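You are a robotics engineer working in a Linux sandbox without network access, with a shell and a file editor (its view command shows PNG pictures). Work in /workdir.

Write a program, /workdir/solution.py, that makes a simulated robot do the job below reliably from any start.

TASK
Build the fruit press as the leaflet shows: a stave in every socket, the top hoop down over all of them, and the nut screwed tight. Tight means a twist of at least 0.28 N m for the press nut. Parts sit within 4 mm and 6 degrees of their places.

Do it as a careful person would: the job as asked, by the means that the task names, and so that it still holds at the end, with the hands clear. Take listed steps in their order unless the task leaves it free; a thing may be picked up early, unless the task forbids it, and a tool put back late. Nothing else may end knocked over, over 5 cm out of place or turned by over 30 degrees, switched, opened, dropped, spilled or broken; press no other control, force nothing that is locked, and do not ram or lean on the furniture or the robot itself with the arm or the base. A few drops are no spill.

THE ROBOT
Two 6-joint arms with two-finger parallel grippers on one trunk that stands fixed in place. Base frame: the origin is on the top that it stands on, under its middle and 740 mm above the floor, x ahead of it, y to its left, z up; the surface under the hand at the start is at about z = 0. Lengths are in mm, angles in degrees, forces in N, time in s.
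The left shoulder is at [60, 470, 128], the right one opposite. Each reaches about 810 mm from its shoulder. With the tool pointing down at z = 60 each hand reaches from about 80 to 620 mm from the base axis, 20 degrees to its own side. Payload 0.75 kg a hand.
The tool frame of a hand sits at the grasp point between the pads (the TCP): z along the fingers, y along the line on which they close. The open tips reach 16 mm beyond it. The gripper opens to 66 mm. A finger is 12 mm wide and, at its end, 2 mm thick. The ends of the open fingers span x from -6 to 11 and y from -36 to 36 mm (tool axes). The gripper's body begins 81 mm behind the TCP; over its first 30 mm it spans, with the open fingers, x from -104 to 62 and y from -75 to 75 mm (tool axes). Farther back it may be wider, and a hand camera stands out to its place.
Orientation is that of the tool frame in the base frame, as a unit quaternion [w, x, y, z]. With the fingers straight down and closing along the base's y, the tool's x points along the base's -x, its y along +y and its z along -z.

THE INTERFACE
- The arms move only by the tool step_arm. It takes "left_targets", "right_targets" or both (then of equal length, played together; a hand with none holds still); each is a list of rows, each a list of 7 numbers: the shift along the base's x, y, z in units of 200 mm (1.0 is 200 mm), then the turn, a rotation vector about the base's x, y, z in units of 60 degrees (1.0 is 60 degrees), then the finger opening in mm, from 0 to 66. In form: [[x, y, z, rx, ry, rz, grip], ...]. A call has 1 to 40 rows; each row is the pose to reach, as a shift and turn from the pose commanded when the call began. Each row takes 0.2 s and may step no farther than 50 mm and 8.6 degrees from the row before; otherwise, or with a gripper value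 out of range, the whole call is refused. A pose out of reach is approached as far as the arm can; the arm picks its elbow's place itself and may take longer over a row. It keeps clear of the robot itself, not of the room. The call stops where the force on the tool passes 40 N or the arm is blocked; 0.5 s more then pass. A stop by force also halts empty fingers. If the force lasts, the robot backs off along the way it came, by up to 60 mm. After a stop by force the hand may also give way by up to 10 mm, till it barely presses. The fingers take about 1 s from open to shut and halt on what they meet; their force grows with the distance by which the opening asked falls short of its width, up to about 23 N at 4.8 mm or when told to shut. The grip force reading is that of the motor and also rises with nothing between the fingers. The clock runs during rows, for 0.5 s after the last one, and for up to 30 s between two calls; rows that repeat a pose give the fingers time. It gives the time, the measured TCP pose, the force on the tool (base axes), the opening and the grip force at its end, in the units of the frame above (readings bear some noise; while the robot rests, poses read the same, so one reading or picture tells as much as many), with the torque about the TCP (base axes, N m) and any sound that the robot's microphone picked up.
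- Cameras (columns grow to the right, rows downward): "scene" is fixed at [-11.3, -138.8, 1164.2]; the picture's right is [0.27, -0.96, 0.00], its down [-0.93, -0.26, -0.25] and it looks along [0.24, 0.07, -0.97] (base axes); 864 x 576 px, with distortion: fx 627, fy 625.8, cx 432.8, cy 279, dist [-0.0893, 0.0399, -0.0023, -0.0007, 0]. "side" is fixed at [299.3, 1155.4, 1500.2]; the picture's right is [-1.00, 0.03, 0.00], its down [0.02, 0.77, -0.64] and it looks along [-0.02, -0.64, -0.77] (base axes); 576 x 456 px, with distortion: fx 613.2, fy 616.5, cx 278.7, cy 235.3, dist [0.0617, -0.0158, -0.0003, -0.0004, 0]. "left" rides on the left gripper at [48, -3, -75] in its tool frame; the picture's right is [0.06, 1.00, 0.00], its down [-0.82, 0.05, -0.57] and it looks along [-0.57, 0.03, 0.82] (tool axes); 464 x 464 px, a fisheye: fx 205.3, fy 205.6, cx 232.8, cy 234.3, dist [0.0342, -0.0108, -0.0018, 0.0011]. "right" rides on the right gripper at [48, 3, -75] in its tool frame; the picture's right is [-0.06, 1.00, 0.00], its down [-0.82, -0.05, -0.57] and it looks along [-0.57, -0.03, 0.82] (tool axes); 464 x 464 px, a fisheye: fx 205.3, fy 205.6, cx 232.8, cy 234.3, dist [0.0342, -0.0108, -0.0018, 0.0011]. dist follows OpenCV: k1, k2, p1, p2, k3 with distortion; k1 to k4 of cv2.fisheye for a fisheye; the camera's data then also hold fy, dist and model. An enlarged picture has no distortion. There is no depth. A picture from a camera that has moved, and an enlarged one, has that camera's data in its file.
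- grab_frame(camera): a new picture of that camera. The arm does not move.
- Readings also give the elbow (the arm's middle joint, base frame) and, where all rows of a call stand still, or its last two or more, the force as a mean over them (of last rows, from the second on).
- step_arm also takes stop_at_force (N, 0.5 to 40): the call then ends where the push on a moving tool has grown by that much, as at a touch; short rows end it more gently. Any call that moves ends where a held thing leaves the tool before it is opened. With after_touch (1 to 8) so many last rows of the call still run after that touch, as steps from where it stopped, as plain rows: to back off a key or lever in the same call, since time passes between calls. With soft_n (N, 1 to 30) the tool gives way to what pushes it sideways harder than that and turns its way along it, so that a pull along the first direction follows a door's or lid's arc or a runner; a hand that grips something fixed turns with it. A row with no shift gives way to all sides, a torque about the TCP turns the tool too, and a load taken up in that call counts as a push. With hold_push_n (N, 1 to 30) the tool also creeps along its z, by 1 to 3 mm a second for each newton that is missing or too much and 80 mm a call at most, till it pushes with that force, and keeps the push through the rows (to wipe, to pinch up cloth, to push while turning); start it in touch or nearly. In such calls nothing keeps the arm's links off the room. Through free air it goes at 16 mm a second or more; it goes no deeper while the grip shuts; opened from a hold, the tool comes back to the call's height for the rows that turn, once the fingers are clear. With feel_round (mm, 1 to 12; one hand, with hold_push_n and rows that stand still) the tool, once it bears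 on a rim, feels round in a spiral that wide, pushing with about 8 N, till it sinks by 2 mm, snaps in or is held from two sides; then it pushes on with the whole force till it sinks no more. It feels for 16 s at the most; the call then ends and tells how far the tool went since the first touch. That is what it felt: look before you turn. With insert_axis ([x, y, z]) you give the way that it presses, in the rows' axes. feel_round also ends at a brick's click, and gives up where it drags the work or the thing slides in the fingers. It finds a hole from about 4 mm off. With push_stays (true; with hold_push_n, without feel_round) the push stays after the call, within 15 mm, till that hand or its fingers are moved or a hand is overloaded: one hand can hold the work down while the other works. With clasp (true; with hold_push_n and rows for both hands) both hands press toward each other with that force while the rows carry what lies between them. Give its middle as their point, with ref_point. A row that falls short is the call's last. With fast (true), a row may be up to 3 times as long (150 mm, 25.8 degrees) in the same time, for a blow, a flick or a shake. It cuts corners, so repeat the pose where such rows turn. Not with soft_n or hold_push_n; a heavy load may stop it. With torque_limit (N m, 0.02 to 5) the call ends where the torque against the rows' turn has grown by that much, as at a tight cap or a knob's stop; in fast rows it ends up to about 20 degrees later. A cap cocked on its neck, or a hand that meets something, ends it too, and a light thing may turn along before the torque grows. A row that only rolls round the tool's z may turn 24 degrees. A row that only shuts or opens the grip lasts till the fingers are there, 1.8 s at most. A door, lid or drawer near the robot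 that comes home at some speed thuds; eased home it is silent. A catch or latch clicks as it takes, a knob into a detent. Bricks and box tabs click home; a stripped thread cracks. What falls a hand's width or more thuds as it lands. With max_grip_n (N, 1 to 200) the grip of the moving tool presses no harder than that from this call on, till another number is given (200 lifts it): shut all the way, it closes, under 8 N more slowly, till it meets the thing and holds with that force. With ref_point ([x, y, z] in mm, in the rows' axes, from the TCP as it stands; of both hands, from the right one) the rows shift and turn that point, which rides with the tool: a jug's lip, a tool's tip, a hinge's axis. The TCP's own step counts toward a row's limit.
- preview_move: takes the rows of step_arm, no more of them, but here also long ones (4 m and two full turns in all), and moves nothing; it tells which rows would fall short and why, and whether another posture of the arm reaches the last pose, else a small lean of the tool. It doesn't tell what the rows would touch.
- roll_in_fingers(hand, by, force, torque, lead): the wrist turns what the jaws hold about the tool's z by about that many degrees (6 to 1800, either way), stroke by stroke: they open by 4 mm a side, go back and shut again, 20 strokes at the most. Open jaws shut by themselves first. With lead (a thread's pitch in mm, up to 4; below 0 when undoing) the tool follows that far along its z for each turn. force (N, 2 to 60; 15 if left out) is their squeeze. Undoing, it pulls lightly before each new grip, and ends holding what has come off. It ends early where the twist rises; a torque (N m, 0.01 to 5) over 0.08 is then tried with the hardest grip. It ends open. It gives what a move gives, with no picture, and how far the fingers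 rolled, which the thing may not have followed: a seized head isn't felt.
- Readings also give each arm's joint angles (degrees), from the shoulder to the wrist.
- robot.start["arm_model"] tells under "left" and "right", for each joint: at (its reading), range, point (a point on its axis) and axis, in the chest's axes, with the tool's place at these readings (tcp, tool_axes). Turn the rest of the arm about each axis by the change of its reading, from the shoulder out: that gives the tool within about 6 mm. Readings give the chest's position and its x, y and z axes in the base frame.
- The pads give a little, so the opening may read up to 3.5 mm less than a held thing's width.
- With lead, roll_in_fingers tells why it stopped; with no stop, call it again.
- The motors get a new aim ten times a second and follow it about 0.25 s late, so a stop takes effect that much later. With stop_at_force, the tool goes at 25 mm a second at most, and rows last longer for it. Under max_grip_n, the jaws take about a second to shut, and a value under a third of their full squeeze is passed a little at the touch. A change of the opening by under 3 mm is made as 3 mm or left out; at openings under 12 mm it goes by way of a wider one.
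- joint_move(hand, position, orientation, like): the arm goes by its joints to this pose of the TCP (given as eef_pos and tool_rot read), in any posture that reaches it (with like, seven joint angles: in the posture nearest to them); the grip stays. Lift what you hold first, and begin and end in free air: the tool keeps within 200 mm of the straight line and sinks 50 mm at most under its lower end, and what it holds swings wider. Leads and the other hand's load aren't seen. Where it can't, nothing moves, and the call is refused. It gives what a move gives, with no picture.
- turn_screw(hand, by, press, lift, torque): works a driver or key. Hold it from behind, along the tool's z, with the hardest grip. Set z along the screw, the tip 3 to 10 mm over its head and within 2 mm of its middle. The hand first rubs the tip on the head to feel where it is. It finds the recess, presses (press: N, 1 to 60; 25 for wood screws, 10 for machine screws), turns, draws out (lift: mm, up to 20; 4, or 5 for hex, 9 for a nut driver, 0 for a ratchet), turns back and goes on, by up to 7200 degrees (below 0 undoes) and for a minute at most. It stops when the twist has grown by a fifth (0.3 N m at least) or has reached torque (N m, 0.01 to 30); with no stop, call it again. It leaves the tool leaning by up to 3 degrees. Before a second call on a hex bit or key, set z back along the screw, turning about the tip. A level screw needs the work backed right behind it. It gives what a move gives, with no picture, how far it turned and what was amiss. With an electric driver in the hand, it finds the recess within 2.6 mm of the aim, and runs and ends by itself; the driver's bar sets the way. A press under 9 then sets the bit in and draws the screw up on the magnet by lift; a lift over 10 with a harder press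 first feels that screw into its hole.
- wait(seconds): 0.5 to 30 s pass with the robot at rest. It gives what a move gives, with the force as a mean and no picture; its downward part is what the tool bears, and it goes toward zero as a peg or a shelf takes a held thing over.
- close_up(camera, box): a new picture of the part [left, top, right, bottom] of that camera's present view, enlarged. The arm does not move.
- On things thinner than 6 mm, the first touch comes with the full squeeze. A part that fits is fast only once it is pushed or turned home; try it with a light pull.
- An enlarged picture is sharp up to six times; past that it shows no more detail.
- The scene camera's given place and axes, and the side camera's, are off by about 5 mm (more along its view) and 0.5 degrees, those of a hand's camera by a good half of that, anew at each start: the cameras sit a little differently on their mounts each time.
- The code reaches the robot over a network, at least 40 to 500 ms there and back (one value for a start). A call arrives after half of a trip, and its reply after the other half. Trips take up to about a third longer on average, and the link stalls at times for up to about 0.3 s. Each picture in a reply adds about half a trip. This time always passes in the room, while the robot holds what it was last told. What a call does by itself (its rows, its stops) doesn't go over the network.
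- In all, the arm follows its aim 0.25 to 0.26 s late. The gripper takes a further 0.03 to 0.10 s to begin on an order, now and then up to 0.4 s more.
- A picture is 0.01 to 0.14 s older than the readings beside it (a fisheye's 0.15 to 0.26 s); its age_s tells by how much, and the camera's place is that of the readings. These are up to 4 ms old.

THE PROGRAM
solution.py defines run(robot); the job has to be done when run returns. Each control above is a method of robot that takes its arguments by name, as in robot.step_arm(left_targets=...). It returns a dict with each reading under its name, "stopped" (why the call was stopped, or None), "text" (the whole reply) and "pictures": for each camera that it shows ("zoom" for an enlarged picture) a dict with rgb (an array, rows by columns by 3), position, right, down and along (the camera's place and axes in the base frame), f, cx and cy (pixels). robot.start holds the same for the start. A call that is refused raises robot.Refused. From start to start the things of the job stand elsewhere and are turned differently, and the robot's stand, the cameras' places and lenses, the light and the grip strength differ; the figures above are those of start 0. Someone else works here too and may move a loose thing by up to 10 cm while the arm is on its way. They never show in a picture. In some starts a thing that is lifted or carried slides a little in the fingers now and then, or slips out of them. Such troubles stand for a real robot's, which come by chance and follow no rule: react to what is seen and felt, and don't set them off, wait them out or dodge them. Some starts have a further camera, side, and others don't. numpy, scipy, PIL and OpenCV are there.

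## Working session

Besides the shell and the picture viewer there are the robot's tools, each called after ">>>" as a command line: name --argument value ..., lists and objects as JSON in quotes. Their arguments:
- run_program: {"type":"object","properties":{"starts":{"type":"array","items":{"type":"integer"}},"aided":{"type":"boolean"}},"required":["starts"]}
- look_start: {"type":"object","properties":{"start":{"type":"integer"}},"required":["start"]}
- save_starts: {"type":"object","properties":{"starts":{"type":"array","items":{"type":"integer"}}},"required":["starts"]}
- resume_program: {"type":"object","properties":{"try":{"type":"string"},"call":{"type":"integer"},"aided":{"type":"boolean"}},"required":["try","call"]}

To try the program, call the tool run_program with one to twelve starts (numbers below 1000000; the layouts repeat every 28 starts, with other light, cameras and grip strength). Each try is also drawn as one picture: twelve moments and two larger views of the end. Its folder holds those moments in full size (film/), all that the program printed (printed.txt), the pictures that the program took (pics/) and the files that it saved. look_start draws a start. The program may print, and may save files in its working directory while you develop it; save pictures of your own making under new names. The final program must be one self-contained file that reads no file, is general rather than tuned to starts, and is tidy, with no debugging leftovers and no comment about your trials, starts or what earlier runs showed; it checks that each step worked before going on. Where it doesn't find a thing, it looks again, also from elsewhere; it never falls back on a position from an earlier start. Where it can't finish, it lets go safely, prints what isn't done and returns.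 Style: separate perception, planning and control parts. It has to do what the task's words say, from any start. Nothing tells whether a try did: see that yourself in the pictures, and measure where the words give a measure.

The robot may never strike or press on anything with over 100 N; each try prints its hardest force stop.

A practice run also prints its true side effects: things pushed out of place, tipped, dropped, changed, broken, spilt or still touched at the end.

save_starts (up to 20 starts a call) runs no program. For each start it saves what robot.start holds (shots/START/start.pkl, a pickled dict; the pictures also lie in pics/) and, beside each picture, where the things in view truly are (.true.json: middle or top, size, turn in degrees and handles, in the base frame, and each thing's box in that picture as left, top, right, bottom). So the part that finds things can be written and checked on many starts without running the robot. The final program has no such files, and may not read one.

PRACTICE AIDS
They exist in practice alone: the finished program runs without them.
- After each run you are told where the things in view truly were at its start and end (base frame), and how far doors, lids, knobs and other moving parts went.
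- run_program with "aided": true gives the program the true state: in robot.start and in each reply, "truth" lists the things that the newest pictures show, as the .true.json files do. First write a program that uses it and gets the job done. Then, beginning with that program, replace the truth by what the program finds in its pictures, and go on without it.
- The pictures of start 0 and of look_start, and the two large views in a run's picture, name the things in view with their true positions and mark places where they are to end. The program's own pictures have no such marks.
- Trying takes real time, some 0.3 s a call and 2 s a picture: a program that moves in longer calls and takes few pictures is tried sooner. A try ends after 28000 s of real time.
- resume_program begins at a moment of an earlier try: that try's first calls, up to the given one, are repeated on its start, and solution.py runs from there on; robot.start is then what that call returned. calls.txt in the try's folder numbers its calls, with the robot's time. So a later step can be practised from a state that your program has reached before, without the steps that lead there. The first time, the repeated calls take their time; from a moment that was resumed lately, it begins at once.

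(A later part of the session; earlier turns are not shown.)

```bash
cd /workdir && cat src/42_search.py src/44_rummage.py src/50_planning.py
```

```text
# =============================================================================
# Perception: finding things
# =============================================================================

BINS = 8
SEEN, SURE = 0.5, 0.75


def edge_fields(image):
    """For each of a few directions of an edge's normal, how near each pixel is to such an edge."""
    image = cv2.GaussianBlur(image, (0, 0), 0.6)
    dx, dy = cv2.Sobel(image, -1, 1, 0) / 8, cv2.Sobel(image, -1, 0, 1) / 8
    brightness = cv2.blur(image.mean(2), (7, 7))
    ways = [(float(np.cos(a)), float(np.sin(a))) for a in np.arange(BINS) * np.pi / BINS]
    strengths = [contrast(dx * x + dy * y, brightness) for x, y in ways]
    strongest = np.max(strengths, axis=0)
    fields = []
    for (x, y), strength in zip(np.round(ways).astype(int), strengths):
        across = np.zeros((3, 3), np.uint8)
        across[1, 1] = across[1 + y, 1 + x] = across[1 - y, 1 - x] = 1
        crest = (strength >= cv2.dilate(strength, across)) & (strength > 0.94 * strongest)
        marks = (np.clip((strength - 0.012) / 0.06, 0, 1) * crest).astype(np.float32)
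        fields.append(cv2.GaussianBlur(cv2.dilate(marks, np.ones((3, 3))), (0, 0), 0.9))
    return np.array(fields)


def direction_bins(normals):
    return np.round(np.arctan2(normals[..., 1], normals[..., 0]) / np.pi * BINS).astype(int) % BINS


def agreement(view, shrink, points, normals):
    """Mean nearness to an edge of the shrunk picture, for each row of points."""
    level = max(0, round(2 * np.log2(shrink)))
    size = np.round(view.size / 2 ** (level / 2)).astype(int)
    if level not in view.fields:
        view.fields[level] = edge_fields(cv2.resize(view.image, size, interpolation=cv2.INTER_AREA))
    pixels = view.pixels(points)
    x, y = np.moveaxis(((pixels + 0.5) * size / view.size).astype(int).clip(0, size - 1), -1, 0)
    return np.where(view.shows(pixels, 0), view.fields[level][direction_bins(normals), y, x], 0.25).mean(-1)


def home_in(view, shape, start, spread, others=(), pivot=None):
    """The pose within about twice the spread (three turns, three shifts) whose edges agree best."""
    rng = np.random.default_rng(0)
    pivot = start[:3, 3] if pivot is None else pivot
    edges, _, normals = visible_edges(view, shape, start, others)
    if len(edges) < 12:
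        return start, 0.0
    points, normals = carry(start, thinned(edges[:, 0], 160)) - pivot, thinned(normals, 160)
    middle = points.mean(0) + pivot
    lever = np.radians(norm(points).mean())
    spread, scale = np.asarray(spread, float), view.scale_at(middle)
    steps = np.r_[np.zeros((1, 6)), rng.normal(size=(2500, 6)) * spread]
    blur = max(spread[3:].max() / 3, 1.5 / scale)
    while True:
        for _ in range(2):
            turns = Rotation.from_rotvec(steps[:, :3], degrees=True).as_matrix()
            moved = points @ turns.transpose(0, 2, 1) + (pivot + steps[:, 3:])[:, None]
            scores = agreement(view, blur * scale / 1.5, moved, normals)
            order = np.argsort(0.004 * ((steps / spread) ** 2).sum(1) - scores)[:40]
            best, score = steps[order[0]], scores[order[0]]
            jitter = rng.normal(size=(40, 16, 6)) * np.minimum(spread / 2, 0.5 * blur / np.r_[[lever] * 3, 1, 1, 1])
            jitter[:, :, 3:] += rng.normal(size=(40, 16, 1)) * np.minimum(spread[3:] / 2, 1.5 * blur) * unit(middle - view.eye)
            jitter[:, 0] = 0
            steps = (steps[order][:, None] + jitter).reshape(-1, 6)
        if blur * scale < 3.2:
            return nudged(start, best, pivot), score
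        blur /= 2


def measure(view, shape, start, spread, others=(), pivot=None):
    """Finds the shape near the start pose and fits it closely."""
    near, _ = home_in(view, shape, start, spread, others, pivot)
    return fit_shape(view, shape, near, spread, 4, others, pivot, expected=start)


def table_grid(x_range, y_range, step):
    x, y = np.meshgrid(np.arange(*x_range, step), np.arange(*y_range, step))
    return np.stack([x, y, 0.0 * x], -1)


def table_colour(view):
    """The usual colour of the table top in this picture."""
    pixels = view.pixels(table_grid((0, 600), (-600, 600), 12))
    colours = view.sample(pixels[view.shows(pixels)])
    warmth = np.log((colours[:, 0] + 6) / (colours[:, 2] + 6))
    colours = colours[warmth <= np.median(warmth)]
    return np.median(colours[colours.sum(1) >= np.percentile(colours.sum(1), 30)], axis=0)


def likeness(colours, table, ranges):
    """From 0 to 1: how well colours fall into ranges of warmth, greenness and lightness."""
    red, green, blue = np.moveaxis(np.log((colours + 6) / (table + 6)), -1, 0)
    features = red - blue, green - (red + blue) / 2, (red + green + blue) / 3
    outside = sum((np.maximum(np.maximum(low - value, value - high), 0) / slack) ** 2
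                  for value, (low, high), slack in zip(features, ranges, (0.12, 0.04, 0.2)))
    return np.exp(-0.5 * outside)


def colour_match(view, kind, T):
    points = carry(T, kind.faces if is_upright(T) else kind.shape.core)
    pixels = view.pixels(points)
    seen = view.shows(pixels) & ~view.hidden(points)
    return float(np.where(seen, likeness(view.sample(pixels), view.table, kind.colour), 0.3).mean())


def conviction(view, kind, fit):
    """From 0 to 1: how well both edges and colour speak for a fit."""
    return fit.support * np.sqrt(colour_match(view, kind, fit.pose))


def sweep(view, kind, area):
    """Likely poses of a thing that stands on the table within the area's x and y ranges, the likeliest first.

    The picture is laid flat at the heights of the thing's upper edges and faces,
    where trying every place is a matter of shifting it.
    """
    edges = kind.shape.edges[np.abs(kind.shape.edges[:, 1, 2]) < 0.1]
    for eye in circle(400, 1000, 4):
        edges = edges[~kind.shape.hides(edges[:, 0], eye, -0.25)]
    edges = thinned(edges, 80)
    size = norm(edges[:, 0, :2]).max()
    step = float(np.clip(size / 25, 2.0, 8))
    rim = int(size / step) + 2
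    grid = table_grid(*[(low - rim * step, high + rim * step) for low, high in area], step)
    rows, columns = np.array(grid.shape[:2]) - 2 * rim
    smooth = cv2.GaussianBlur(view.image, (0, 0), 0.35 * step * view.scale_at(grid.mean((0, 1))))

    @functools.cache
    def laid(level):
        pixels = view.pixels(grid + UP * 10 * level)
        return view.sample(pixels, smooth), view.shows(pixels)

    @functools.cache
    def fields(level):
        return np.where(laid(level)[1], edge_fields(laid(level)[0]), np.float32(0.25))

    @functools.cache
    def colour(level):
        return np.where(laid(level)[1], likeness(laid(level)[0], view.table, kind.colour), 0.3).astype(np.float32)

    def gathered(points, layer):
        total = np.zeros((rows, columns), np.float32)
        for i, (x, y, level) in enumerate(np.round(points / (step, step, 10)).astype(int)):
            total += layer(i, level)[rim + y:rim + y + rows, rim + x:rim + x + columns]
        return total / len(points)

    best, yaws = np.zeros((2, rows, columns), np.float32)
    for yaw in np.arange(*kind.yaws, np.degrees(2.5 * step / size)):
        R = about_z(yaw)
        bins = direction_bins(np.cross(edges[:, 1] @ R.T, UP))
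        scores = (gathered(edges[:, 0] @ R.T, lambda i, level: fields(level)[bins[i]])
                  * np.sqrt(gathered(kind.faces @ R.T, lambda i, level: colour(level))))
        yaws[scores > best] = yaw
        best = np.maximum(best, scores)
    while best.max() > 0.12:
        row, column = np.unravel_index(best.argmax(), best.shape)
        yield upright(*grid[rim + row, rim + column], yaws[row, column])
        cv2.circle(best, (int(column), int(row)), rim // 2, 0, -1)


def candidates(view, kind, area, possible=lambda T: True):
    """Possible poses at which the picture may show such a thing on the table, the surest first."""
    poses = itertools.islice(filter(possible, itertools.islice(sweep(view, kind, area), 40)), 5)
    side = max(3.0, kind.shape.bounds[1] / 25)
    fits = [measure(view, kind.shape, T, (0.4, 0.4, 3, side, side, 3)) for T in poses]
    scores = [conviction(view, kind, fit) for fit in fits]
    return [fits[i].pose for i in np.argsort(scores)[::-1] if scores[i] > 0.15]


def misplacement(view, shoulders):
    """What has to be done to the given pose of a fixed camera for the arms' feet to show where they stand."""
    fit = measure(view, foot_plates(shoulders), np.eye(4), (0.1, 0.1, 0.5, 10, 10, 8))
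    return inverse(fit.pose) if fit.support > 0.4 else np.eye(4)


def fit_press(view, start, spread, yaws, others=()):
    """Fits the press by its round rims first, and then by its sockets and feet at the best of these yaws."""
    def worth(T):
        edges, _, normals = visible_edges(view, PRESS.shape, T, others)
        return agreement(view, 1.5, carry(T, edges[:, 0]), normals) + 0.05 * colour_match(view, FEET, T) if len(edges) else 0

    pivot = carry(start, (0, 0, 60))
    T = measure(view, RIMS, start, (*spread[:2], 0.01, *spread[3:]), others, pivot).pose
    T = max((T @ upright(0, 0, 0, yaw) for yaw in yaws), key=worth)
    return measure(view, PRESS.shape, T, (0.7, 0.7, 1, 1.5, 1.5, 3), others, pivot)


def seek_press(view, T, others):
    """Fits the press when the camera may be some centimetres and degrees off."""
    places = itertools.islice(sweep(view, PRESS, [(value - 70, value + 70) for value in T[:2, 3]]), 1)
    starts = [T] + [upright(*U[:2, 3], 0, yaw_of(T)) for U in places]
    return max((fit_press(view, start, (3, 3, 0, 8, 8, 10), np.arange(-14, 15, 1.5), others) for start in starts),
               key=lambda fit: fit.support)


def confirm(view, kind, start, others=(), side=2.3):
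    """The pose near the start at which an enlarged picture shows the thing, or None."""
    close = view.closer(carry(start, kind.shape.frame(10)))
    if kind is PRESS:
        fit = fit_press(close, start, kind.spread(start, 0.6, 2, 2, 6), np.arange(-90, 90, 1.5))
    else:
        fit = measure(close, kind.shape, start, kind.spread(start, 0.6, 2, side, 6), others)
    return fit.pose if fit.count > 40 and fit.support > 0.55 and conviction(close, kind, fit) > 0.35 else None
# =============================================================================
# Perception: finding a thing that has fallen
# =============================================================================

RUMMAGE_REACH, RUMMAGE_CELL = 175.0, 2.5


def laid_flat(view, centre):
    """The table round the centre, as a camera in the view's place would show it looking straight down.

    What is screened off is left black.
    """
    x, y, height = view.eye
    grid = table_grid(*[(value - RUMMAGE_REACH, value + RUMMAGE_REACH) for value in centre[:2]], RUMMAGE_CELL)[::-1]
    smooth = cv2.GaussianBlur(view.image, (0, 0), 0.35 * RUMMAGE_CELL * view.scale_at(centre))
    pixels = view.pixels(grid)
    seen = view.shows(pixels, 0) & ~view.hidden(grid.reshape(-1, 3)).reshape(grid.shape[:2])
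    return View(dict(rgb=view.sample(pixels, smooth) * seen[..., None], position=view.eye, right=(1, 0, 0), down=(0, -1, 0), along=-UP,
                     f=height / RUMMAGE_CELL, cx=(x - grid[0, 0, 0]) / RUMMAGE_CELL, cy=(grid[0, 0, 1] - y) / RUMMAGE_CELL))


def strange_edges(view, known):
    """The edge fields of a picture, with the edges of the known (shape, pose) pairs struck out."""
    struck = np.zeros((BINS, *view.size[::-1]), np.uint8)
    for pair in known:
        _, pixels, normals = visible_edges(view, *pair, [other for other in known if other is not pair])
        x, y = pixels.round().astype(int).T
        struck[direction_bins(normals), y, x] = 1
    struck = np.array([cv2.dilate(layer, np.ones((3, 3))) for layer in struck | np.roll(struck, 1, 0) | np.roll(struck, -1, 0)])
    return np.minimum(edge_fields(view.image), np.where(struck, np.float32(0.3), np.float32(1)))


def rests(kind):
    return [np.eye(3), UPSIDE_DOWN, *(ON_ITS_SIDES if kind.period else ())]


def settled(kind, T, eye):
    """The pose flat on the table that looks most like T from the eye."""
    ups = [R[2] * sign for R in rests(kind) for sign in (1, -1)]
    up = max((T[:3, :3] @ up for up in ups), key=lambda up: up[2])
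    middle = kind.middle(T)
    T = nudged(T, np.r_[unit(np.cross(up, UP)) * np.degrees(np.arccos(min(up[2], 1))), 0, 0, 0], middle)
    return shifted(T, (middle - eye) * carry(T, kind.shape.corners)[:, 2].min() / (eye - middle)[2])


def attitudes(kind, count):
    """Random rotations of a thing, each with a height for its lowest point.  Many are nearly level, as things come to rest."""
    rng = np.random.default_rng(0)
    for i, R in zip(range(count), itertools.cycle(rests(kind))):
        if i % 3:
            yield Rotation.random(random_state=rng).as_matrix(), rng.choice([0, 0, 25, 50, 90, 140])
        else:
            yield about_z(rng.uniform(0, 360)) @ turn(rng.normal(size=3) * 5) @ R, rng.choice([0, 0, 40, 145])


def rummage(view, kind, centre, known):
    """Likely poses of a thing that lies near the centre, any way up and on anything, the likeliest first.

    Its outline in each of many attitudes is shifted over the picture.
    """
    plan, rim = laid_flat(view, centre), int(1.6 * kind.shape.bounds[1] / RUMMAGE_CELL) + 4
    layers = np.r_[strange_edges(plan, known), [likeness(plan.image, view.table, kind.colour)]].astype(np.float32)
    layers[:, cv2.erode(plan.image[..., 0], np.ones((5, 5))) == 0] = 0.15
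    layers = np.pad(layers, ((0, 0), (rim, rim), (rim, rim)), constant_values=0.15)
    middle, (columns, rows) = kind.shape.bounds[0], plan.size

    def gathered(cells):
        corners = rim + cells[:, :2].clip(-rim, rim)
        return sum(layers[layer, y:y + rows, x:x + columns] for (x, y), layer in zip(corners, cells[:, 2])) / len(cells)

    found = []
    for R, floor in attitudes(kind, 4500 if kind.period else 1800):
        height = floor - ((kind.shape.corners - middle) @ R[2]).min()
        point = plan.eye + (centre - plan.eye) * (1 - height / plan.eye[2])
        T, origin = pose(point - R @ middle, R), plan.pixels(point)
        _, pixels, normals = visible_edges(plan, kind.shape, T)
        if height > 0.6 * plan.eye[2] or len(pixels) < 12:
            continue
        outline = np.unique(np.c_[(pixels - origin).round(), direction_bins(normals)].astype(int), axis=0)
        inside = np.c_[(plan.pixels(carry(T, kind.shape.core)) - origin).round(), np.full(len(kind.shape.core), BINS)].astype(int)
        scores = gathered(thinned(outline, 48)) * np.sqrt(gathered(thinned(inside, 12))) * len(outline) ** 0.15
        _, score, _, cell = cv2.minMaxLoc(scores)
        ray = plan.camera[:3, :3] @ plan.rays(cell)
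        swivel = np.degrees(np.cross(unit(point - plan.eye), ray))
        found.append((score, nudged(T, np.r_[swivel, plan.eye + ray * (height - plan.eye[2]) / ray[2] - point], point)))
    return [T for _, T in sorted(found, key=lambda entry: -entry[0])]


def distinct(kind, poses, count):
    """The first poses that differ in attitude."""
    def is_like(A, B):
        x, _, z = np.diag(A[:3, :3].T @ B[:3, :3])
        return (abs(z) if len(kind.flips) > 1 else z) > 0.97 and (abs(x) > 0.93 or not kind.period)

    kept = []
    for T in poses:
        if len(kept) < count and not any(is_like(T, U) for U in kept):
            kept.append(T)
    return kept


def scored(view, kind, poses, depth, known):
    """(score, pose) pairs, the best first, for the fits from some poses and from those on the table that look like them."""
    level = distinct(kind, [settled(kind, T, view.eye) for T in poses], 4)
    fits = [(1.0, measure(view, kind.shape, T, kind.spread(T, 1, 4, 4, 3), known, kind.middle(T))) for T in level]
    fits += [(0.95, measure(view, kind.shape, T, (4, 4, 4, 4, 4, depth), known, kind.middle(T))) for T in poses]
    return sorted(((odds * fit.support * colour_match(view, kind, fit.pose) ** 0.25 * min(1, fit.count / 100), fit.pose)
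                   for odds, fit in fits), key=lambda pair: -pair[0])


def suspects(view, kind, centre, known, starts=()):
    """For each place near the centre where a thing may lie, its (score, pose) pairs; the best place first."""
    centre, places = centre * (1, 1, 0), []
    for T in [*starts, *rummage(view.closer(centre + circle(1.2 * RUMMAGE_REACH, 0)), kind, centre, known)[:300]]:
        ray = unit(kind.middle(T) - view.eye)
        poses = next((poses for way, poses in places if norm(way - ray) * norm(centre - view.eye) < 23), None)
        if poses is None:
            places.append((ray, [T]))
        else:
            poses.append(T)
    findings = []
    for _, poses in places[:len(starts) + 4]:
        poses = distinct(kind, poses, 10)
        close = view.closer(np.concatenate([carry(T, kind.shape.frame(15)) for T in poses[:4]]))
        findings.append(scored(close, kind, poses, 10, known))
    return sorted((pairs for pairs in findings if pairs[0][0] > 0.35), key=lambda pairs: -pairs[0][0])
# =============================================================================
# Planning: free ways for an arm
# =============================================================================

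def skin(solid, spacing):
    """Points spread over a solid's surface."""
    if isinstance(solid, Tube):
        levels = np.linspace(solid.bottom, solid.top, int((solid.top - solid.bottom) / spacing) + 2)
        return np.concatenate([circle(radius, z, int(6.3 * radius / spacing) + 6)
                               for radius in (solid.inner, solid.outer) if radius for z in levels])
    points = []
    for triangle in solid.corners[ConvexHull(solid.corners).simplices]:
        n = int(norm(triangle - np.roll(triangle, 1, 0)).max() / spacing) + 1
        points.append(np.array([(i, j, n - i - j) for i in range(n + 1) for j in range(n + 1 - i)]) / n @ triangle)
    points = np.concatenate(points)
    return points[np.unique(np.round(points / (0.6 * spacing)), axis=0, return_index=True)[1]]


HAND_BODY = Shape(box((-21, 21), (-77, 77), (-99, -74)), box((-34, 36), (-26, 26), (-135, -85)),
                  box((-22, 22), (-26, 26), (-215, -135)), box((25, 67), (-11, 11), (-92, -69)),
                  Hull([(x, y, z) for y in (-23, 23) for x, z in ((-53, -114), (-98, -92), (-109, -115), (-65, -137), (-34, -125))]))
PAD = np.array([3.4, 0.0, 11.0])
BODY_SKIN = np.concatenate([skin(solid, 11) for solid in HAND_BODY.solids])
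FINGER_SKIN = np.concatenate([skin(solid, 4.5) for solid in finger_shape(1).solids])


def hand_skin(opening):
    return np.r_[FINGER_SKIN + np.outer(np.sign(FINGER_SKIN[:, 1]), (0, (opening - 1) / 2, 0)), BODY_SKIN]


@functools.cache
def part_skin(kind):
    return np.concatenate([skin(solid, 8) for solid in kind.shape.solids])


@functools.cache
def footprint(kind):
    """The room on the table that a thing keeps from others."""
    points = (circle(101, 0, 24) if kind is PRESS else part_skin(kind))[:, :2]
    heights = -15, kind.shape.corners[:, 2].max() + 15
    return Shape(Hull([(*point, z) for point in points[ConvexHull(points).vertices] for z in heights]))


def limb(a, b, radius):
    """A rod from a to b, as a (shape, pose) pair."""
    z = unit(b - a)
    x = unit(np.cross(z, (0.31, 0.9, 0.3)))
    return Shape(Tube(0, radius, -0.6 * radius, norm(b - a) + 0.6 * radius)), pose(a, np.stack([x, np.cross(z, x), z], 1))


def arm_solids(arm, q, opening):
    elbow, tool = arm.linkage.frames(q)[0], arm.calibration.tool(q)
    return [limb(arm.linkage.shoulder, elbow, 55), limb(elbow, carry(tool, UP * -WRIST_TO_TCP), 50),
            (HAND_BODY, tool), (finger_shape(opening), tool)]


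def way_off(T):
    """The direction in which the fingers of a tool at T slide off what lies between them: up, unless they close aslant."""
    return unit(UP - T[:3, 1] * T[2, 1]) if T[2, 2] < -0.3 else -T[:3, 2]


def fixtures(shoulders):
    """The camera mast and the feet of the arms."""
    mast = [(Shape(Tube(0, 49, 0, 58), Tube(0, 38, 58, 95)), np.eye(4)), limb(UP * 80, np.array([-180, 0, 680]), 21)]
    foot = Shape(Tube(0, 106, 0, 9), Tube(0, 66, 0, 80), Tube(0, 52, 80, 150), box((-190, 0), (-55, 55), (0, 60)))
    return mast + [(foot, upright(*shoulder[:2])) for shoulder in shoulders]


def clearance(points, obstacles, radius=0.0):
    """How far balls round the points stay from the (shape, pose) pairs, up to 40 mm.  They may come right down to the table."""
    least = min(40.0 + radius, points[:, 2].min() + 8)
    for shape, T in obstacles:
        middle, size = shape.bounds
        near = points[norm(points - carry(T, middle)) < size + max(least, 0)]
        if len(near):
            least = min(least, shape.gap(carry(inverse(T), near)).min())
    return least - radius


def arm_clearance(arm, q, points, obstacles):
    """The clearance of the forearm and of points that ride with the tool."""
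    T = arm.calibration.tool(q)
    forearm = np.linspace(arm.linkage.frames(q)[0], carry(T, UP * -WRIST_TO_TCP), 20)
    return min(clearance(carry(T, points), obstacles), clearance(forearm, obstacles, 35))


def leaning(arm, T, pivot, least=0):
    """The posture for the tool pose, with the hand leant back about the pivot as far as the reach asks."""
    axis = unit(np.cross(T[:3, 3] - arm.linkage.shoulder, UP))
    for lean in range(least, 70, 2):
        q = arm.calibration.joints(nudged(T, np.r_[axis * lean, 0, 0, 0], pivot))
        if arm.linkage.room(q) > (4 if lean else 1):
            return q, lean
    raise Setback("a pose is out of reach")


def column(arm, q, height, point):
    """Postures from q on that lift a point of the tool straight up, slowly at first, as far as the arm can."""
    T = arm.calibration.tool(q)
    postures, risen, lean = [q], 0.0, 0
    while risen < height:
        risen = min(height, risen + np.clip(0.5 * risen, 5, 25))
        try:
            q, lean = leaning(arm, shifted(T, UP * risen), carry(T, point) + UP * risen, lean)
        except Setback:
            break
        postures.append(q)
    return postures


def swing(arm, start, goal):
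    """Postures between two others, with all joints speeding up and slowing down together."""
    count = int(1.3 * len(arm.linkage.rows_between(start, goal))) + 2
    speeds = np.minimum(np.minimum(np.arange(count), np.arange(count)[::-1]) + 0.7, 2.5)
    return list(start + np.outer(np.cumsum(speeds) / speeds.sum(), goal - start))


def route(arm, goal, points, point, obstacles):
    """The lowest free way to a posture: up, across and down.

    The points, in the tool's frame, cover the hand and what it holds.
    """
    def room(postures):
        return min(arm_clearance(arm, q, points, obstacles) for q in postures)

    ends = arm.q, goal
    lowest = [carry(arm.calibration.tool(q), points)[:, 2].min() for q in ends]
    snug = min(3.0, room(ends) - 1.5)
    ways = []
    for level in (65, 105, 140, 175, 215, 250, 290):
        up, down = [column(arm, q, level - low, point) for q, low in zip(ends, lowest)]
        across = swing(arm, up[-1], down[-1])
        ways.append((min(room(across) - 20, room(up + down) - snug), room(across), up[1:] + across + down[-2::-1]))
        if ways[-1][0] > 0:
            return ways[-1][2]
    _, gap, way = max(ways, key=lambda way: min(way[1], 25) + way[0])
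    if gap < 3:
        raise Setback("there is no free way")
    return way


def overlook(arm, point, tilt=0, roll=0, side=0):
    """The posture in which the fingers point at a place from 200 mm higher up."""
    R = (about_z(heading(point - arm.linkage.shoulder)) @ turn((side, 0, 0)) @ about_y(-tilt) @ about_z(roll)
         @ FINGERS_DOWN)
    return leaning(arm, pose(point + R[:, 2] * 200 / R[2, 2], R), point)[0]


def spanner(arm, nut, height, roll=0.0):
    """The posture with the fingers' ends astride the nut's axis, at a height over its underside."""
    point = nut[:3, 3] + UP * height
    R = about_z(heading(point - arm.linkage.shoulder)) @ FINGERS_DOWN
    return np.r_[leaning(arm, pose(point - R @ (0, 0, 6), R), point)[0][:5], roll]
```

```bash
cd /workdir && cat src/52_moves.py
```

```text
# =============================================================================
# Planning: what stands where, and which arm takes it how
# =============================================================================

RELAY_COST = 10.0
WORK_AREA = (110, 600), (-480, 481)
SAFE_AREA = (20, 590), (-520, 520)
MEETING_POINTS = (260, 0, 400), (360, 0, 400)


class Grasp:
    """A way to hold a part, width thick there, with the opening to come with.

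    The pads meet at the point, with the tool turned by R in the part's frame.
    """

    def __init__(self, point, R, width, gape, cost):
        self.tool = pose(np.asarray(point, float) - R @ PAD, R)
        self.width, self.gape, self.release, self.cost = width, gape, min(width + 8, gape), cost


def grasps(point, width, gape, sides, tilts):
    """Grasps from above that close along the given headings.  With a positive tilt the hand leans back to its camera's side."""
    return [Grasp(point, about_z(side - 90) @ about_y(-tilt) @ FINGERS_DOWN, width, gape, abs(tilt - 5) / (12 if tilt >= 0 else 8))
            for side in sides for tilt in tilts]


def pinches(point, axis, width, angles, short=0.0, cost=3.0, slack=16.0):
    """Grasps that close along an axis, coming from these angles round it and stopping a little short of the point."""
    frame = {"x": about_z(-90), "y": np.eye(3), "z": turn((90, 0, 0)) @ about_y(90)}[axis]
    tools = [frame @ about_y(angle) @ about_z(roll) @ FINGERS_DOWN for angle in angles for roll in (0, 180)]
    return [Grasp(point - R[:, 2] * short, R, width, min(width + slack, 66), cost) for R in tools]


GRASPS = {
    STRAINER: grasps((0, 0, 10.5), 28, 56, [90], (-20, 0, 10, 20, 30)),
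    LOWER_HOOP: grasps((67, 0, 12), 3.2, 28, [0, 180], (0, 10, 20, 30, 40)),
    STAVE: grasps((0, 0, STAVE_LENGTH - 11), 10, 26, [0], (-50, -20, -10, 0, 10, 20, 30, 40, 50))
    + grasps((0, 0, STAVE_LENGTH - 7), 28, 44, [90], (20, 35))
    + grasps((2, 0, STAVE_LENGTH - 11), 28, 46, [90], (-60, -50))
    + grasps((-2, 0, STAVE_LENGTH - 11), 28, 46, [90], (50, 60)),
    TOP_HOOP: grasps((58.4, 0, 10), 20, 46, [0, 180], (0, 10, 20, 30, 40)),
    PLATE: grasps((0, 0, 20), 42, 66, [90], (-20, 0, 10, 20, 30)),
    BLOCK: grasps((0, 0, 31), 40, 66, [90], range(-40, 41, 10)),
    WASHER: grasps((0, 0, 6.5), 38, 62, [90], (-30, -15, 0, 10, 20, 30)),
    NUT: grasps((0, 0, 13), 32, 60, [90], range(-30, 31, 10)) + grasps((0, 0, 13), 32, 60, [60, 120], (-20, 0, 20)),
}
QUARTER_ROUND, HALF_ROUND, ASLANT = range(0, 91, 15), range(0, 181, 15), range(-60, 61, 20)
PINCHES = {
    STRAINER: pinches((0, 0, 10), "y", 28, (0, 15, 30, 45), 1) + pinches((38, 0, 1.5), "z", 3, ASLANT)
    + pinches((25, 0, 0), "x", 42, (170, 180, 190), 1, cost=5, slack=9),
    LOWER_HOOP: pinches((67, 0, 12), "x", 3.2, range(-45, 46, 15), slack=22) + pinches((67, 0, 10), "z", 20, ASLANT, -2),
    STAVE: [grasp for z, cost in ((55, 3), (78, 3.5), (101, 4)) for axis, width in (("x", 10), ("y", 28))
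            for grasp in pinches((0, 0, z), axis, width, QUARTER_ROUND, 1.5, cost)],
    TOP_HOOP: pinches((58.4, 0, 9.5), "x", 20, (-35, -18, 0, 18, 35, 145, 162, 180, 198, 215), slack=24)
    + pinches((60, 0, 9.5), "z", 19, ASLANT),
    PLATE: pinches((0, 0, 19), "y", 42, (0, 15, 30, 45), 1, slack=24) + pinches((36, 0, 6), "z", 12, ASLANT)
    + pinches((24.5, 0, 0), "x", 40, (170, 180, 190), 0.5, cost=5, slack=9),
    BLOCK: pinches((0, 0, 19.5), "y", 40, QUARTER_ROUND, 8, slack=22) + pinches((0, 0, 19.5), "z", 39, QUARTER_ROUND, 10, slack=22),
    WASHER: pinches((0, 0, 4.5), "y", 38, QUARTER_ROUND, 1.5) + pinches((12, 0, 4.5), "z", 9, [0]),
    NUT: pinches((0, 0, 11), "y", 32, HALF_ROUND, 5, slack=24) + pinches((0, 0, 11), "z", 22, (60, 90, 120), 8),
}


class Thing:
    """A thing with its pose, if that is known, and the seat that it is at, if any."""

    def __init__(self, kind, seat=None):
        self.kind, self.seat = kind, seat
        self.pose = self.last_pose = None
        self.fitted = self.handled = False

    @property
    def is_astray(self):
        """Whether it has fallen over, or onto something."""
        return not self.seat and not (is_upright(self.pose) and self.pose[2, 3] < 12)


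class Seat:
    """A place for a part on the press or a rack, or else on the table.  From the height entry on, its way down is guided."""

    def __init__(self, kind, base, offset, entry=0.0):
        self.kind, self.base, self.offset = kind, base, offset
        self.depth = entry - offset[2, 3]
        self.on_spindle = entry == SPINDLE_TOP
        self.period = 0 if kind is NUT or not base else kind.period

    @property
    def pose(self):
        return self.base.pose @ self.offset if self.base else self.offset

    @property
    def poses(self):
        """The poses in which a part may be left here."""
        if self.base or is_upright(self.offset):
            return turned(self.pose, self.period)
        return [nudged(T, (0, 0, yaw, 0, 0, 0), self.kind.middle(T))
                for T in turned(self.offset, self.kind.period or 360) for yaw in range(0, 360, 20)]

    def misfit(self, T):
        """How far a pose is off this seat: above 1 it does not sit properly."""
        off = inverse(self.pose) @ T
        yaw = wrap(yaw_of(off), self.period) if self.period else 0
        side = norm(self.kind.middle(off)[:2])
        return max(side / 4, off[2, 3] / 4.5, lean_of(off) / (4.5 if self.kind is STAVE else 3), abs(yaw) / 3.5)

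    def holds(self, T):
        """Whether a part at this pose has passed the entry."""
        off = inverse(self.pose) @ T
        return norm(off[:2, 3]) < 5 and -15 < off[2, 3] < max(self.depth - 5, 4) and lean_of(off) < 15


def leaflet_steps(press):
    """The seats, step by step."""
    def seat(kind, z, entry=SPINDLE_TOP, yaw=0.0, radius=0.0):
        return Seat(kind, press, upright(0, 0, z, yaw) @ upright(radius, 0), entry)

    staves = [seat(STAVE, FLOOR, SOCKET_TOP + 2, 36 * k, STAVE_CIRCLE) for k in range(-2, 8)]
    return [[seat(STRAINER, FLOOR)], [seat(LOWER_HOOP, 62, COLLAR_TOP + 1)], staves[:5], staves[5:],
            [seat(TOP_HOOP, 134.5, FLOOR + STAVE_LENGTH)], [seat(PLATE, 55)], [seat(BLOCK, 80, yaw=90)], [seat(BLOCK, 119)],
            [seat(WASHER, 158)], [seat(NUT, THREAD_START)]]


class World:
    """What is known of the things on the table."""

    def __init__(self, arms):
        self.arms = arms
        self.fixed = fixtures([arm.linkage.shoulder for arm in arms])
        self.things = [Thing(kind) for kind in STOCK]
        self.press = self.things[0]
        self.steps = leaflet_steps(self.press)
        self.seats = [seat for step in self.steps for seat in step]
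        self.mishaps = collections.Counter()

    def other(self, arm):
        return self.arms[arm is self.arms[0]]

    def place(self, thing, T):
        """Notes where a thing stands.  A rack that is newly found brings its staves."""
        if thing.kind is RACK:
            thing.kind = EMPTY_RACK
            for x in RACK_SLOTS:
                self.seats.append(Seat(STAVE, thing, upright(x, 0, RACK_FLOOR), RACK_TOP))
                self.things.append(Thing(STAVE, self.seats[-1]))
        elif thing.kind is EMPTY_RACK and thing.pose is None:
            T = max(turned(T, 180), key=lambda U: U[:3, 0] @ thing.last_pose[:3, 0])
        for rider in self.riders(thing):
            rider.pose = T @ (rider.seat.offset if rider.pose is None else inverse(thing.pose) @ rider.pose)
        thing.pose = T

    def place_fallen(self, thing, T):
        """Notes where a part has come to rest, and whether that is in a seat."""
        T = thing.kind.righted(T)
        thing.pose, thing.seat = T, next((seat for seat in self.vacant(thing.kind) if seat.holds(T)), None)

    def lose(self, thing):
        """Forgets where a thing is, along with what it carries."""
        for other in [thing, *self.riders(thing)]:
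            other.last_pose, other.pose = other.pose, None
        thing.seat = None

    def riders(self, base):
        return [thing for thing in self.things if thing.seat and thing.seat.base is base]

    def missing(self, *kinds):
        return [thing for thing in self.things if thing.pose is None and not thing.seat and thing.kind in kinds]

    def outline(self, thing):
        """The shape by which a thing shows in a picture, and what may hide it."""
        staves = [rider for rider in self.riders(thing) if rider.kind is STAVE and (rider.fitted or thing is not self.press)]
        if thing.kind is EMPTY_RACK:
            shape = rack_shape(tuple(stave.seat.offset[0, 3] for stave in staves))
        elif staves:
            shape = press_shape(tuple(yaw_of(stave.seat.offset) for stave in staves))
        else:
            shape = thing.kind.shape
        return shape, self.obstacles(thing, *staves)

    def known(self, *without):
        return [thing for thing in self.things if thing.pose is not None and thing not in without]

    def standing(self, *without):
        return [(thing.kind.shape, thing.pose) for thing in self.known(*without)]

    def obstacles(self, *without):
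        return self.fixed + self.standing(*without)

    def has_room(self, kind, T):
        """Whether a thing could stand there beside those that are known."""
        taken = [(footprint(thing.kind), thing.pose) for thing in self.known() if is_upright(thing.pose)]
        return clearance(carry(T, np.r_[thinned(part_skin(kind), 200), [UP]]), self.fixed + taken) > -8

    def could_lie(self, kind, T):
        """Whether a fallen part could be at this pose: borne by something, not sunk into it, and not a known part seen anew."""
        points, core, obstacles = carry(T, part_skin(kind)), carry(T, kind.shape.core), self.obstacles()
        gaps = np.min([shape.gap(carry(inverse(U), core)) - 3.5 * (shape is kind.shape) for shape, U in obstacles], axis=0)
        return -12 < points[:, 2].min() and min(points[:, 2].min(), clearance(points, obstacles)) < 12 and np.median(gaps) > -1.5

    def occupant(self, seat):
        return next((thing for thing in self.things if thing.seat is seat), None)

    def filled(self, seat):
        return any(thing.seat is seat and thing.fitted for thing in self.things)

    def vacant(self, kind):
        return [seat for seat in self.seats if seat.kind is kind and seat.base.pose is not None and not self.occupant(seat)]


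class Stance:
    """One way to have a part in the hand at some place: its pose, turned as suits the arm, and how far short the hand stops."""

    def __init__(self, cost=np.inf, T=None, drop=0.0):
        self.cost, self.pose, self.drop = cost, T, drop


def strain(arm, T):
    """How awkward a tool pose is for the arm."""
    q = arm.calibration.joints(T) if T[2, 2] < -0.3 or T[2, 3] > 300 else None
    room = arm.linkage.room(q)
    return np.inf if room < 3 else 20 / room + (q[3] / 50) ** 2 + (q[5] / 100) ** 2


def best_stance(arm, poses, G, rise, opening, obstacles, drops=(0,), checks=(0,)):
    """The easiest stance with the tool at G in a part at one of the poses, from which it can go straight up by rise.

    The hand has to be clear there, and so far off it as the checks tell.
    """
    strains = [strain(arm, T @ G) for T in poses]
    strains = [max(low, strain(arm, shifted(T @ G, UP * rise))) if low < np.inf else low for low, T in zip(strains, poses)]
    points, best = hand_skin(opening), Stance()
    for i in np.argsort(strains):
        for drop in drops:
            if strains[i] + drop / 25 >= best.cost:
                break
            T = shifted(poses[i] @ G, UP * drop)
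            postures = [arm.calibration.joints(shifted(T, way_off(T) * distance)) for distance in checks]
            gap = min(0 if q is None else arm_clearance(arm, q, points, obstacles) for q in postures)
            cost = strains[i] + drop / 25 + max(0, 7 - gap) ** 2 / 8
            if gap > 1.5 and cost < best.cost:
                best = Stance(cost, poses[i], drop)
    return best


def takings(world, thing, T, choice=GRASPS):
    """For each arm and grasp with which a part can be taken from the pose T, the stance to do it in."""
    obstacles, poses, checks = world.obstacles(thing), thing.kind.alike(T), (0,) if is_upright(T) else (0, 20, 45)
    stances = {(arm, grasp): best_stance(arm, poses, grasp.tool, 35, grasp.gape, obstacles, checks=checks)
               for arm in world.arms for grasp in choice[thing.kind]}
    return {way: stance for way, stance in stances.items() if stance.cost < np.inf}


def leaving(arm, seat, G, opening, obstacles, poses=None):
    """The stance in which to leave a part at a seat.  Along a guide it may slide the last of the way by itself."""
    drops = np.arange(0, max(min(seat.depth - 9, 75), 5) + 1, 6 if seat.depth > 30 else 2.5) if seat.base else (0,)
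    return best_stance(arm, poses or seat.poses, G, max(35, seat.depth + 10), opening, obstacles, drops)


def leavings(world, seat, *without):
    """A function that gives, for an arm and a grasp, the stance in which to leave a part at a seat."""
    obstacles = world.obstacles(world.occupant(seat), *without)
    return functools.cache(lambda arm, grasp: leaving(arm, seat, grasp.tool, grasp.release, obstacles))


def way_out(world, arm):
    """The level shift that brings the load out from under what overhangs it."""
    def room(shift):
        return min(clearance(points + shift + UP * 6, obstacles), 5)

    points, obstacles = np.r_[carry(arm.load_pose, part_skin(arm.load.kind)), carry(arm.tool, hand_skin(arm.width))], world.obstacles()
    shifts, snug = np.concatenate([np.zeros((1, 3))] + [circle(length, 0) for length in (12, 24, 36, 48)]), room(0) - 2
    return next(shift for shift in sorted(shifts, key=lambda shift: norm(shift) / 12 - room(shift))
                if all(room(shift * share) > snug for share in (0.2, 0.4, 0.6, 0.8)))


def best_overlook(world, kind, T):
    """The arm and posture from which a thing at the pose T shows best."""
    point, obstacles, options = kind.middle(T), world.obstacles(), []
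    for arm, tilt, roll, side in itertools.product(world.arms, (0, 25), (0, 80, -80), (0, 20, -20)):
        with contextlib.suppress(Setback):
            q = overlook(arm, point, tilt, roll, side)
            if arm_clearance(arm, q, hand_skin(66), obstacles) > 15:
                shown = len(visible_edges(arm.outlook(arm.calibration.tool(q)), kind.shape, T, obstacles)[0])
                options.append((shown - 5 * strain(arm, arm.calibration.tool(q)) - abs(side) / 2, arm, q))
    if not options:
        raise Setback(f"no hand can get over the {kind.name}")
    return max(options, key=lambda option: option[0])[1:]


def vantage(world, arm, T):
    """The tool pose near T from which the press and the top of its spindle show best past the hand and its load."""
    def worth(U):
        view, top = arm.outlook(U), carry(world.press.pose, circle(9, SPINDLE_TOP))
        clear = (view.shows(view.pixels(top), 15) & ~view.hidden(top)).mean()
        return len(visible_edges(view, PRESS.shape, world.press.pose, world.standing(world.press))[0]) + 600 * clear

    ahead = unit(T[:3, 0] * (1, 1, 0))
    shifts = [-ahead * a + np.cross(ahead, UP) * b for a in (0, 25, 40, 55) for b in (-50, -25, 0, 25, 50)]
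    return shifted(T, max(shifts, key=lambda shift: worth(shifted(T, shift)) - 3 * norm(shift)))


class Move:
    """The cheapest way to carry a thing to a seat with one arm and one grasp."""

    def __init__(self, world, thing, seat, takes, leaves):
        self.thing, self.seat, self.cost = thing, seat, np.inf
        costs = {way: take.cost + way[1].cost + 2 * world.mishaps[way] for way, take in takes.items()}
        for way in sorted(costs, key=costs.get):
            if costs[way] < self.cost and costs[way] + leaves(*way).cost < self.cost:
                self.arm, self.grasp = way
                self.cost, self.take, self.leave = costs[way] + leaves(*way).cost, takes[way], leaves(*way)


def table_seats(world, thing, R, arms):
    """Free places on the table for a part that is turned by R; those that these arms reach best."""
    kind, obstacles = thing.kind, world.obstacles(thing)
    radius, middle = kind.shape.bounds[1], R @ kind.shape.bounds[0]
    offset = np.r_[-middle[:2], -(part_skin(kind) @ R[2]).min()]
    probe = np.r_[circle(radius, 12, 24), circle(radius / 2, 12)]
    spots = sorted(table_grid(*WORK_AREA, 30).reshape(-1, 3),
                   key=lambda spot: sum(abs(norm((spot - arm.linkage.shoulder)[:2]) - 380) ** 3 for arm in arms))
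    free = (spot for spot in spots if clearance(spot + probe, obstacles) > 19.9)
    return [Seat(kind, None, pose(spot + offset, R)) for spot in itertools.islice(free, 0, 12, 2)]


def relay(world, thing, seat, takes, leaves):
    """The first of the cheapest two moves that bring a thing to a seat by way of another place, and their cost."""
    ends = [min(takes, key=lambda way: takes[way].cost), min(itertools.product(world.arms, GRASPS[thing.kind]), key=lambda way: leaves(*way).cost)]
    options = [(None, np.inf)]
    for station in world.vacant(STAVE) if thing.kind is STAVE else table_seats(world, thing, np.eye(3), [arm for arm, _ in ends]):
        first = Move(world, thing, station, takes, leavings(world, station, thing))
        if station is not seat and first.cost < np.inf:
            second = Move(world, thing, seat, takings(world, thing, first.leave.pose), leaves)
            options.append((first, first.cost + second.cost + RELAY_COST / 2))
    return min(options, key=lambda option: option[1])


def rescue(world, thing):
    """The move that lays a fallen part on the bare table, in as handy a way as can be, and its cost."""
    takes, options = takings(world, thing, thing.pose, PINCHES), [(None, np.inf)]
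    for arm in {arm for arm, _ in takes}:
        own = {way: take for way, take in takes.items() if way[0] is arm}
        for rank, R in enumerate(thing.kind.rests):
            for station in table_seats(world, thing, R, [arm])[::3]:
                move = Move(world, thing, station, own, leavings(world, station, thing))
                options.append((move, move.cost + RELAY_COST * (0.5 + rank)))
    if len(thing.kind.flips) == 1:
        options += [(swap, swap.cost + RELAY_COST * 1.5) for swap in swaps(world, thing, takes)]
    return min(options, key=lambda option: option[1])


class Swap:
    """A move that takes a part and passes it to the other hand, which holds it from its top."""

    def __init__(self, cost, thing, way, take):
        self.cost, self.thing, self.take = cost, thing, take
        self.arm, self.grasp = way


def meeting(world, giver, kind, G, width):
    """How a part that is held with the tool at G is best passed on: the cost, the giver's posture, the other's grasp and stance."""
    taker = world.other(giver)
    facing = heading(taker.linkage.shoulder - giver.linkage.shoulder)
    poses = [pose(point, about_z(facing + yaw) @ about_y(90 + pitch) @ about_z(spin))
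             for point in MEETING_POINTS for yaw in (-25, 0, 25) for pitch in (-25, 0, 25) for spin in range(0, 360, 30)]
    ease = {i: strain(giver, T @ G) for i, T in enumerate(poses)}
    best = np.inf, None, None, None
    for i in sorted(ease, key=ease.get)[:40]:
        if ease[i] >= best[0]:
            break
        q = giver.calibration.joints(poses[i] @ G)
        obstacles = world.obstacles() + arm_solids(giver, q, width + 10)
        for grasp in GRASPS[kind]:
            stance = best_stance(taker, turned(poses[i], kind.period or 30), grasp.tool, 0, grasp.gape, obstacles, checks=(0, 30))
            if ease[i] + grasp.cost + stance.cost < best[0]:
                best = ease[i] + grasp.cost + stance.cost, q, grasp, stance
    return best


def swaps(world, thing, takes):
    costs = {way: take.cost + way[1].cost + 2 * world.mishaps[way] for way, take in takes.items()}
    for arm, grasp in sorted(costs, key=costs.get)[:6]:
        if meeting(world, arm, thing.kind, grasp.tool, grasp.width)[0] < np.inf:
            yield Swap(costs[arm, grasp], thing, (arm, grasp), takes[arm, grasp])
            return


class Shove:
    """A push with shut fingers: the tool starts at G in the thing's frame and goes by the shift."""

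    def __init__(self, cost, arm, thing, G, shift):
        self.cost, self.arm, self.thing, self.G, self.shift = cost, arm, thing, G, shift


def shoves(world, thing):
    """The pushes that bring a part from where it cannot be taken to where it can."""
    obstacles, body = world.obstacles(thing), carry(thing.pose, part_skin(thing.kind))
    middle, snug = body.mean(0), min(4.0, clearance(body, obstacles)) - 1
    tools = [about_z(aside) @ about_y(-28) @ about_z(roll) @ FINGERS_DOWN
             for aside in (-55, -30, 0, 30, 55) for roll in range(0, 360, 30)]
    height = max(5.0, body[:, 2].max() / 3)
    long_side = heading(np.linalg.eigh(np.cov(body[:, :2].T))[1][:, 1])
    yaws = [yaw for yaw in range(0, 360, 15) if not thing.kind.period or abs(wrap(yaw, 90)) < 20]
    for yaw, length in itertools.product(yaws, (55, 85)):
        line = upright(*middle[:2], 0, long_side + yaw)
        shift, points = line[:3, 0] * length, carry(inverse(line), body)
        met = points[(np.abs(points[:, 1]) < 6) & (points[:, 2] > 4), 0]
        if (not len(met) or not all(low < value < high for value, (low, high) in zip(middle + shift, SAFE_AREA))
                or min(clearance(body + shift * share, obstacles) for share in (0.25, 0.5, 0.75, 1)) < snug):
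            continue
        ease = min([np.inf] + [stance.cost for stance in takings(world, thing, shifted(thing.pose, shift)).values()])
        shift = line[:3, 0] * (length + 12)
        for arm, R in itertools.product(world.arms, tools) if ease < RELAY_COST else ():
            G = pose(np.array([met.min() - 12, 0, height]) - R @ (PAD[0], 0, 16), R)
            cost = ease + length / 100 + best_stance(arm, [line], G, 35, 0, world.obstacles()).cost
            for share in (0.5, 1) if cost < np.inf else ():
                cost += best_stance(arm, [shifted(line, shift * share)], G, 35, 0, obstacles).cost
            if cost < np.inf:
                yield Shove(cost, arm, thing, inverse(thing.pose) @ line @ G, shift)


def loose(world, seats):
    """The parts that could fill these seats, by groups: what sits badly in one of them or has fallen goes first."""
    things = [thing for thing in world.known() if thing.kind is seats[0].kind and not thing.fitted]
    misfits = [thing for thing in things if thing.seat in seats]
    groups = [[thing] for thing in things if thing.is_astray] + [[thing for thing in things if not thing.is_astray]]
    return [misfits] if misfits else [group for group in groups if group]


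def direct_move(world, seat, takes, leaves):
    return min((Move(world, thing, seat, takes[thing], leaves) for thing in takes), key=lambda move: move.cost)


def hardest(world, seats):
    """The seat to fill next: the hardest, while there is most choice of parts and of places to hand them over."""
    takes = {thing: takings(world, thing, thing.pose) for group in loose(world, seats) for thing in group if len(seats) > 1}
    return max(seats, key=lambda seat: direct_move(world, seat, takes, leavings(world, seat)).cost) if takes else seats[0]


def moves_toward(world, seat, things):
    """Moves that bring one of the things to the seat or else make that possible, each with its cost in all."""
    takes, leaves = {thing: takings(world, thing, thing.pose) for thing in things}, leavings(world, seat)
    move = direct_move(world, seat, takes, leaves)
    options = [(move, move.cost)]
    if move.cost > RELAY_COST:
        thing = min(takes, key=lambda thing: min([np.inf] + [take.cost + way[1].cost for way, take in takes[thing].items()]))
        if takes[thing]:
            options.append(relay(world, thing, seat, takes[thing], leaves))
        if thing.is_astray and min(cost for _, cost in options) > 2.5 * RELAY_COST:
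            options.append(rescue(world, thing))
    return options


def next_move(world, seat):
    """What to do next toward filling the seat.  A part is shoved only if none can be taken."""
    groups = loose(world, [seat])
    unseated = [thing for group in groups for thing in group if not thing.seat]
    for options in itertools.chain((moves_toward(world, seat, group) for group in groups),
                                   ([(shove, shove.cost) for shove in shoves(world, thing)] for thing in unseated)):
        move, cost = min(options, key=lambda option: option[1], default=(None, np.inf))
        if cost < np.inf:
            return move
    raise Impasse(f"no arm can bring a {seat.kind.name} to its place" if groups else f"no {seat.kind.name} is to be seen")
```

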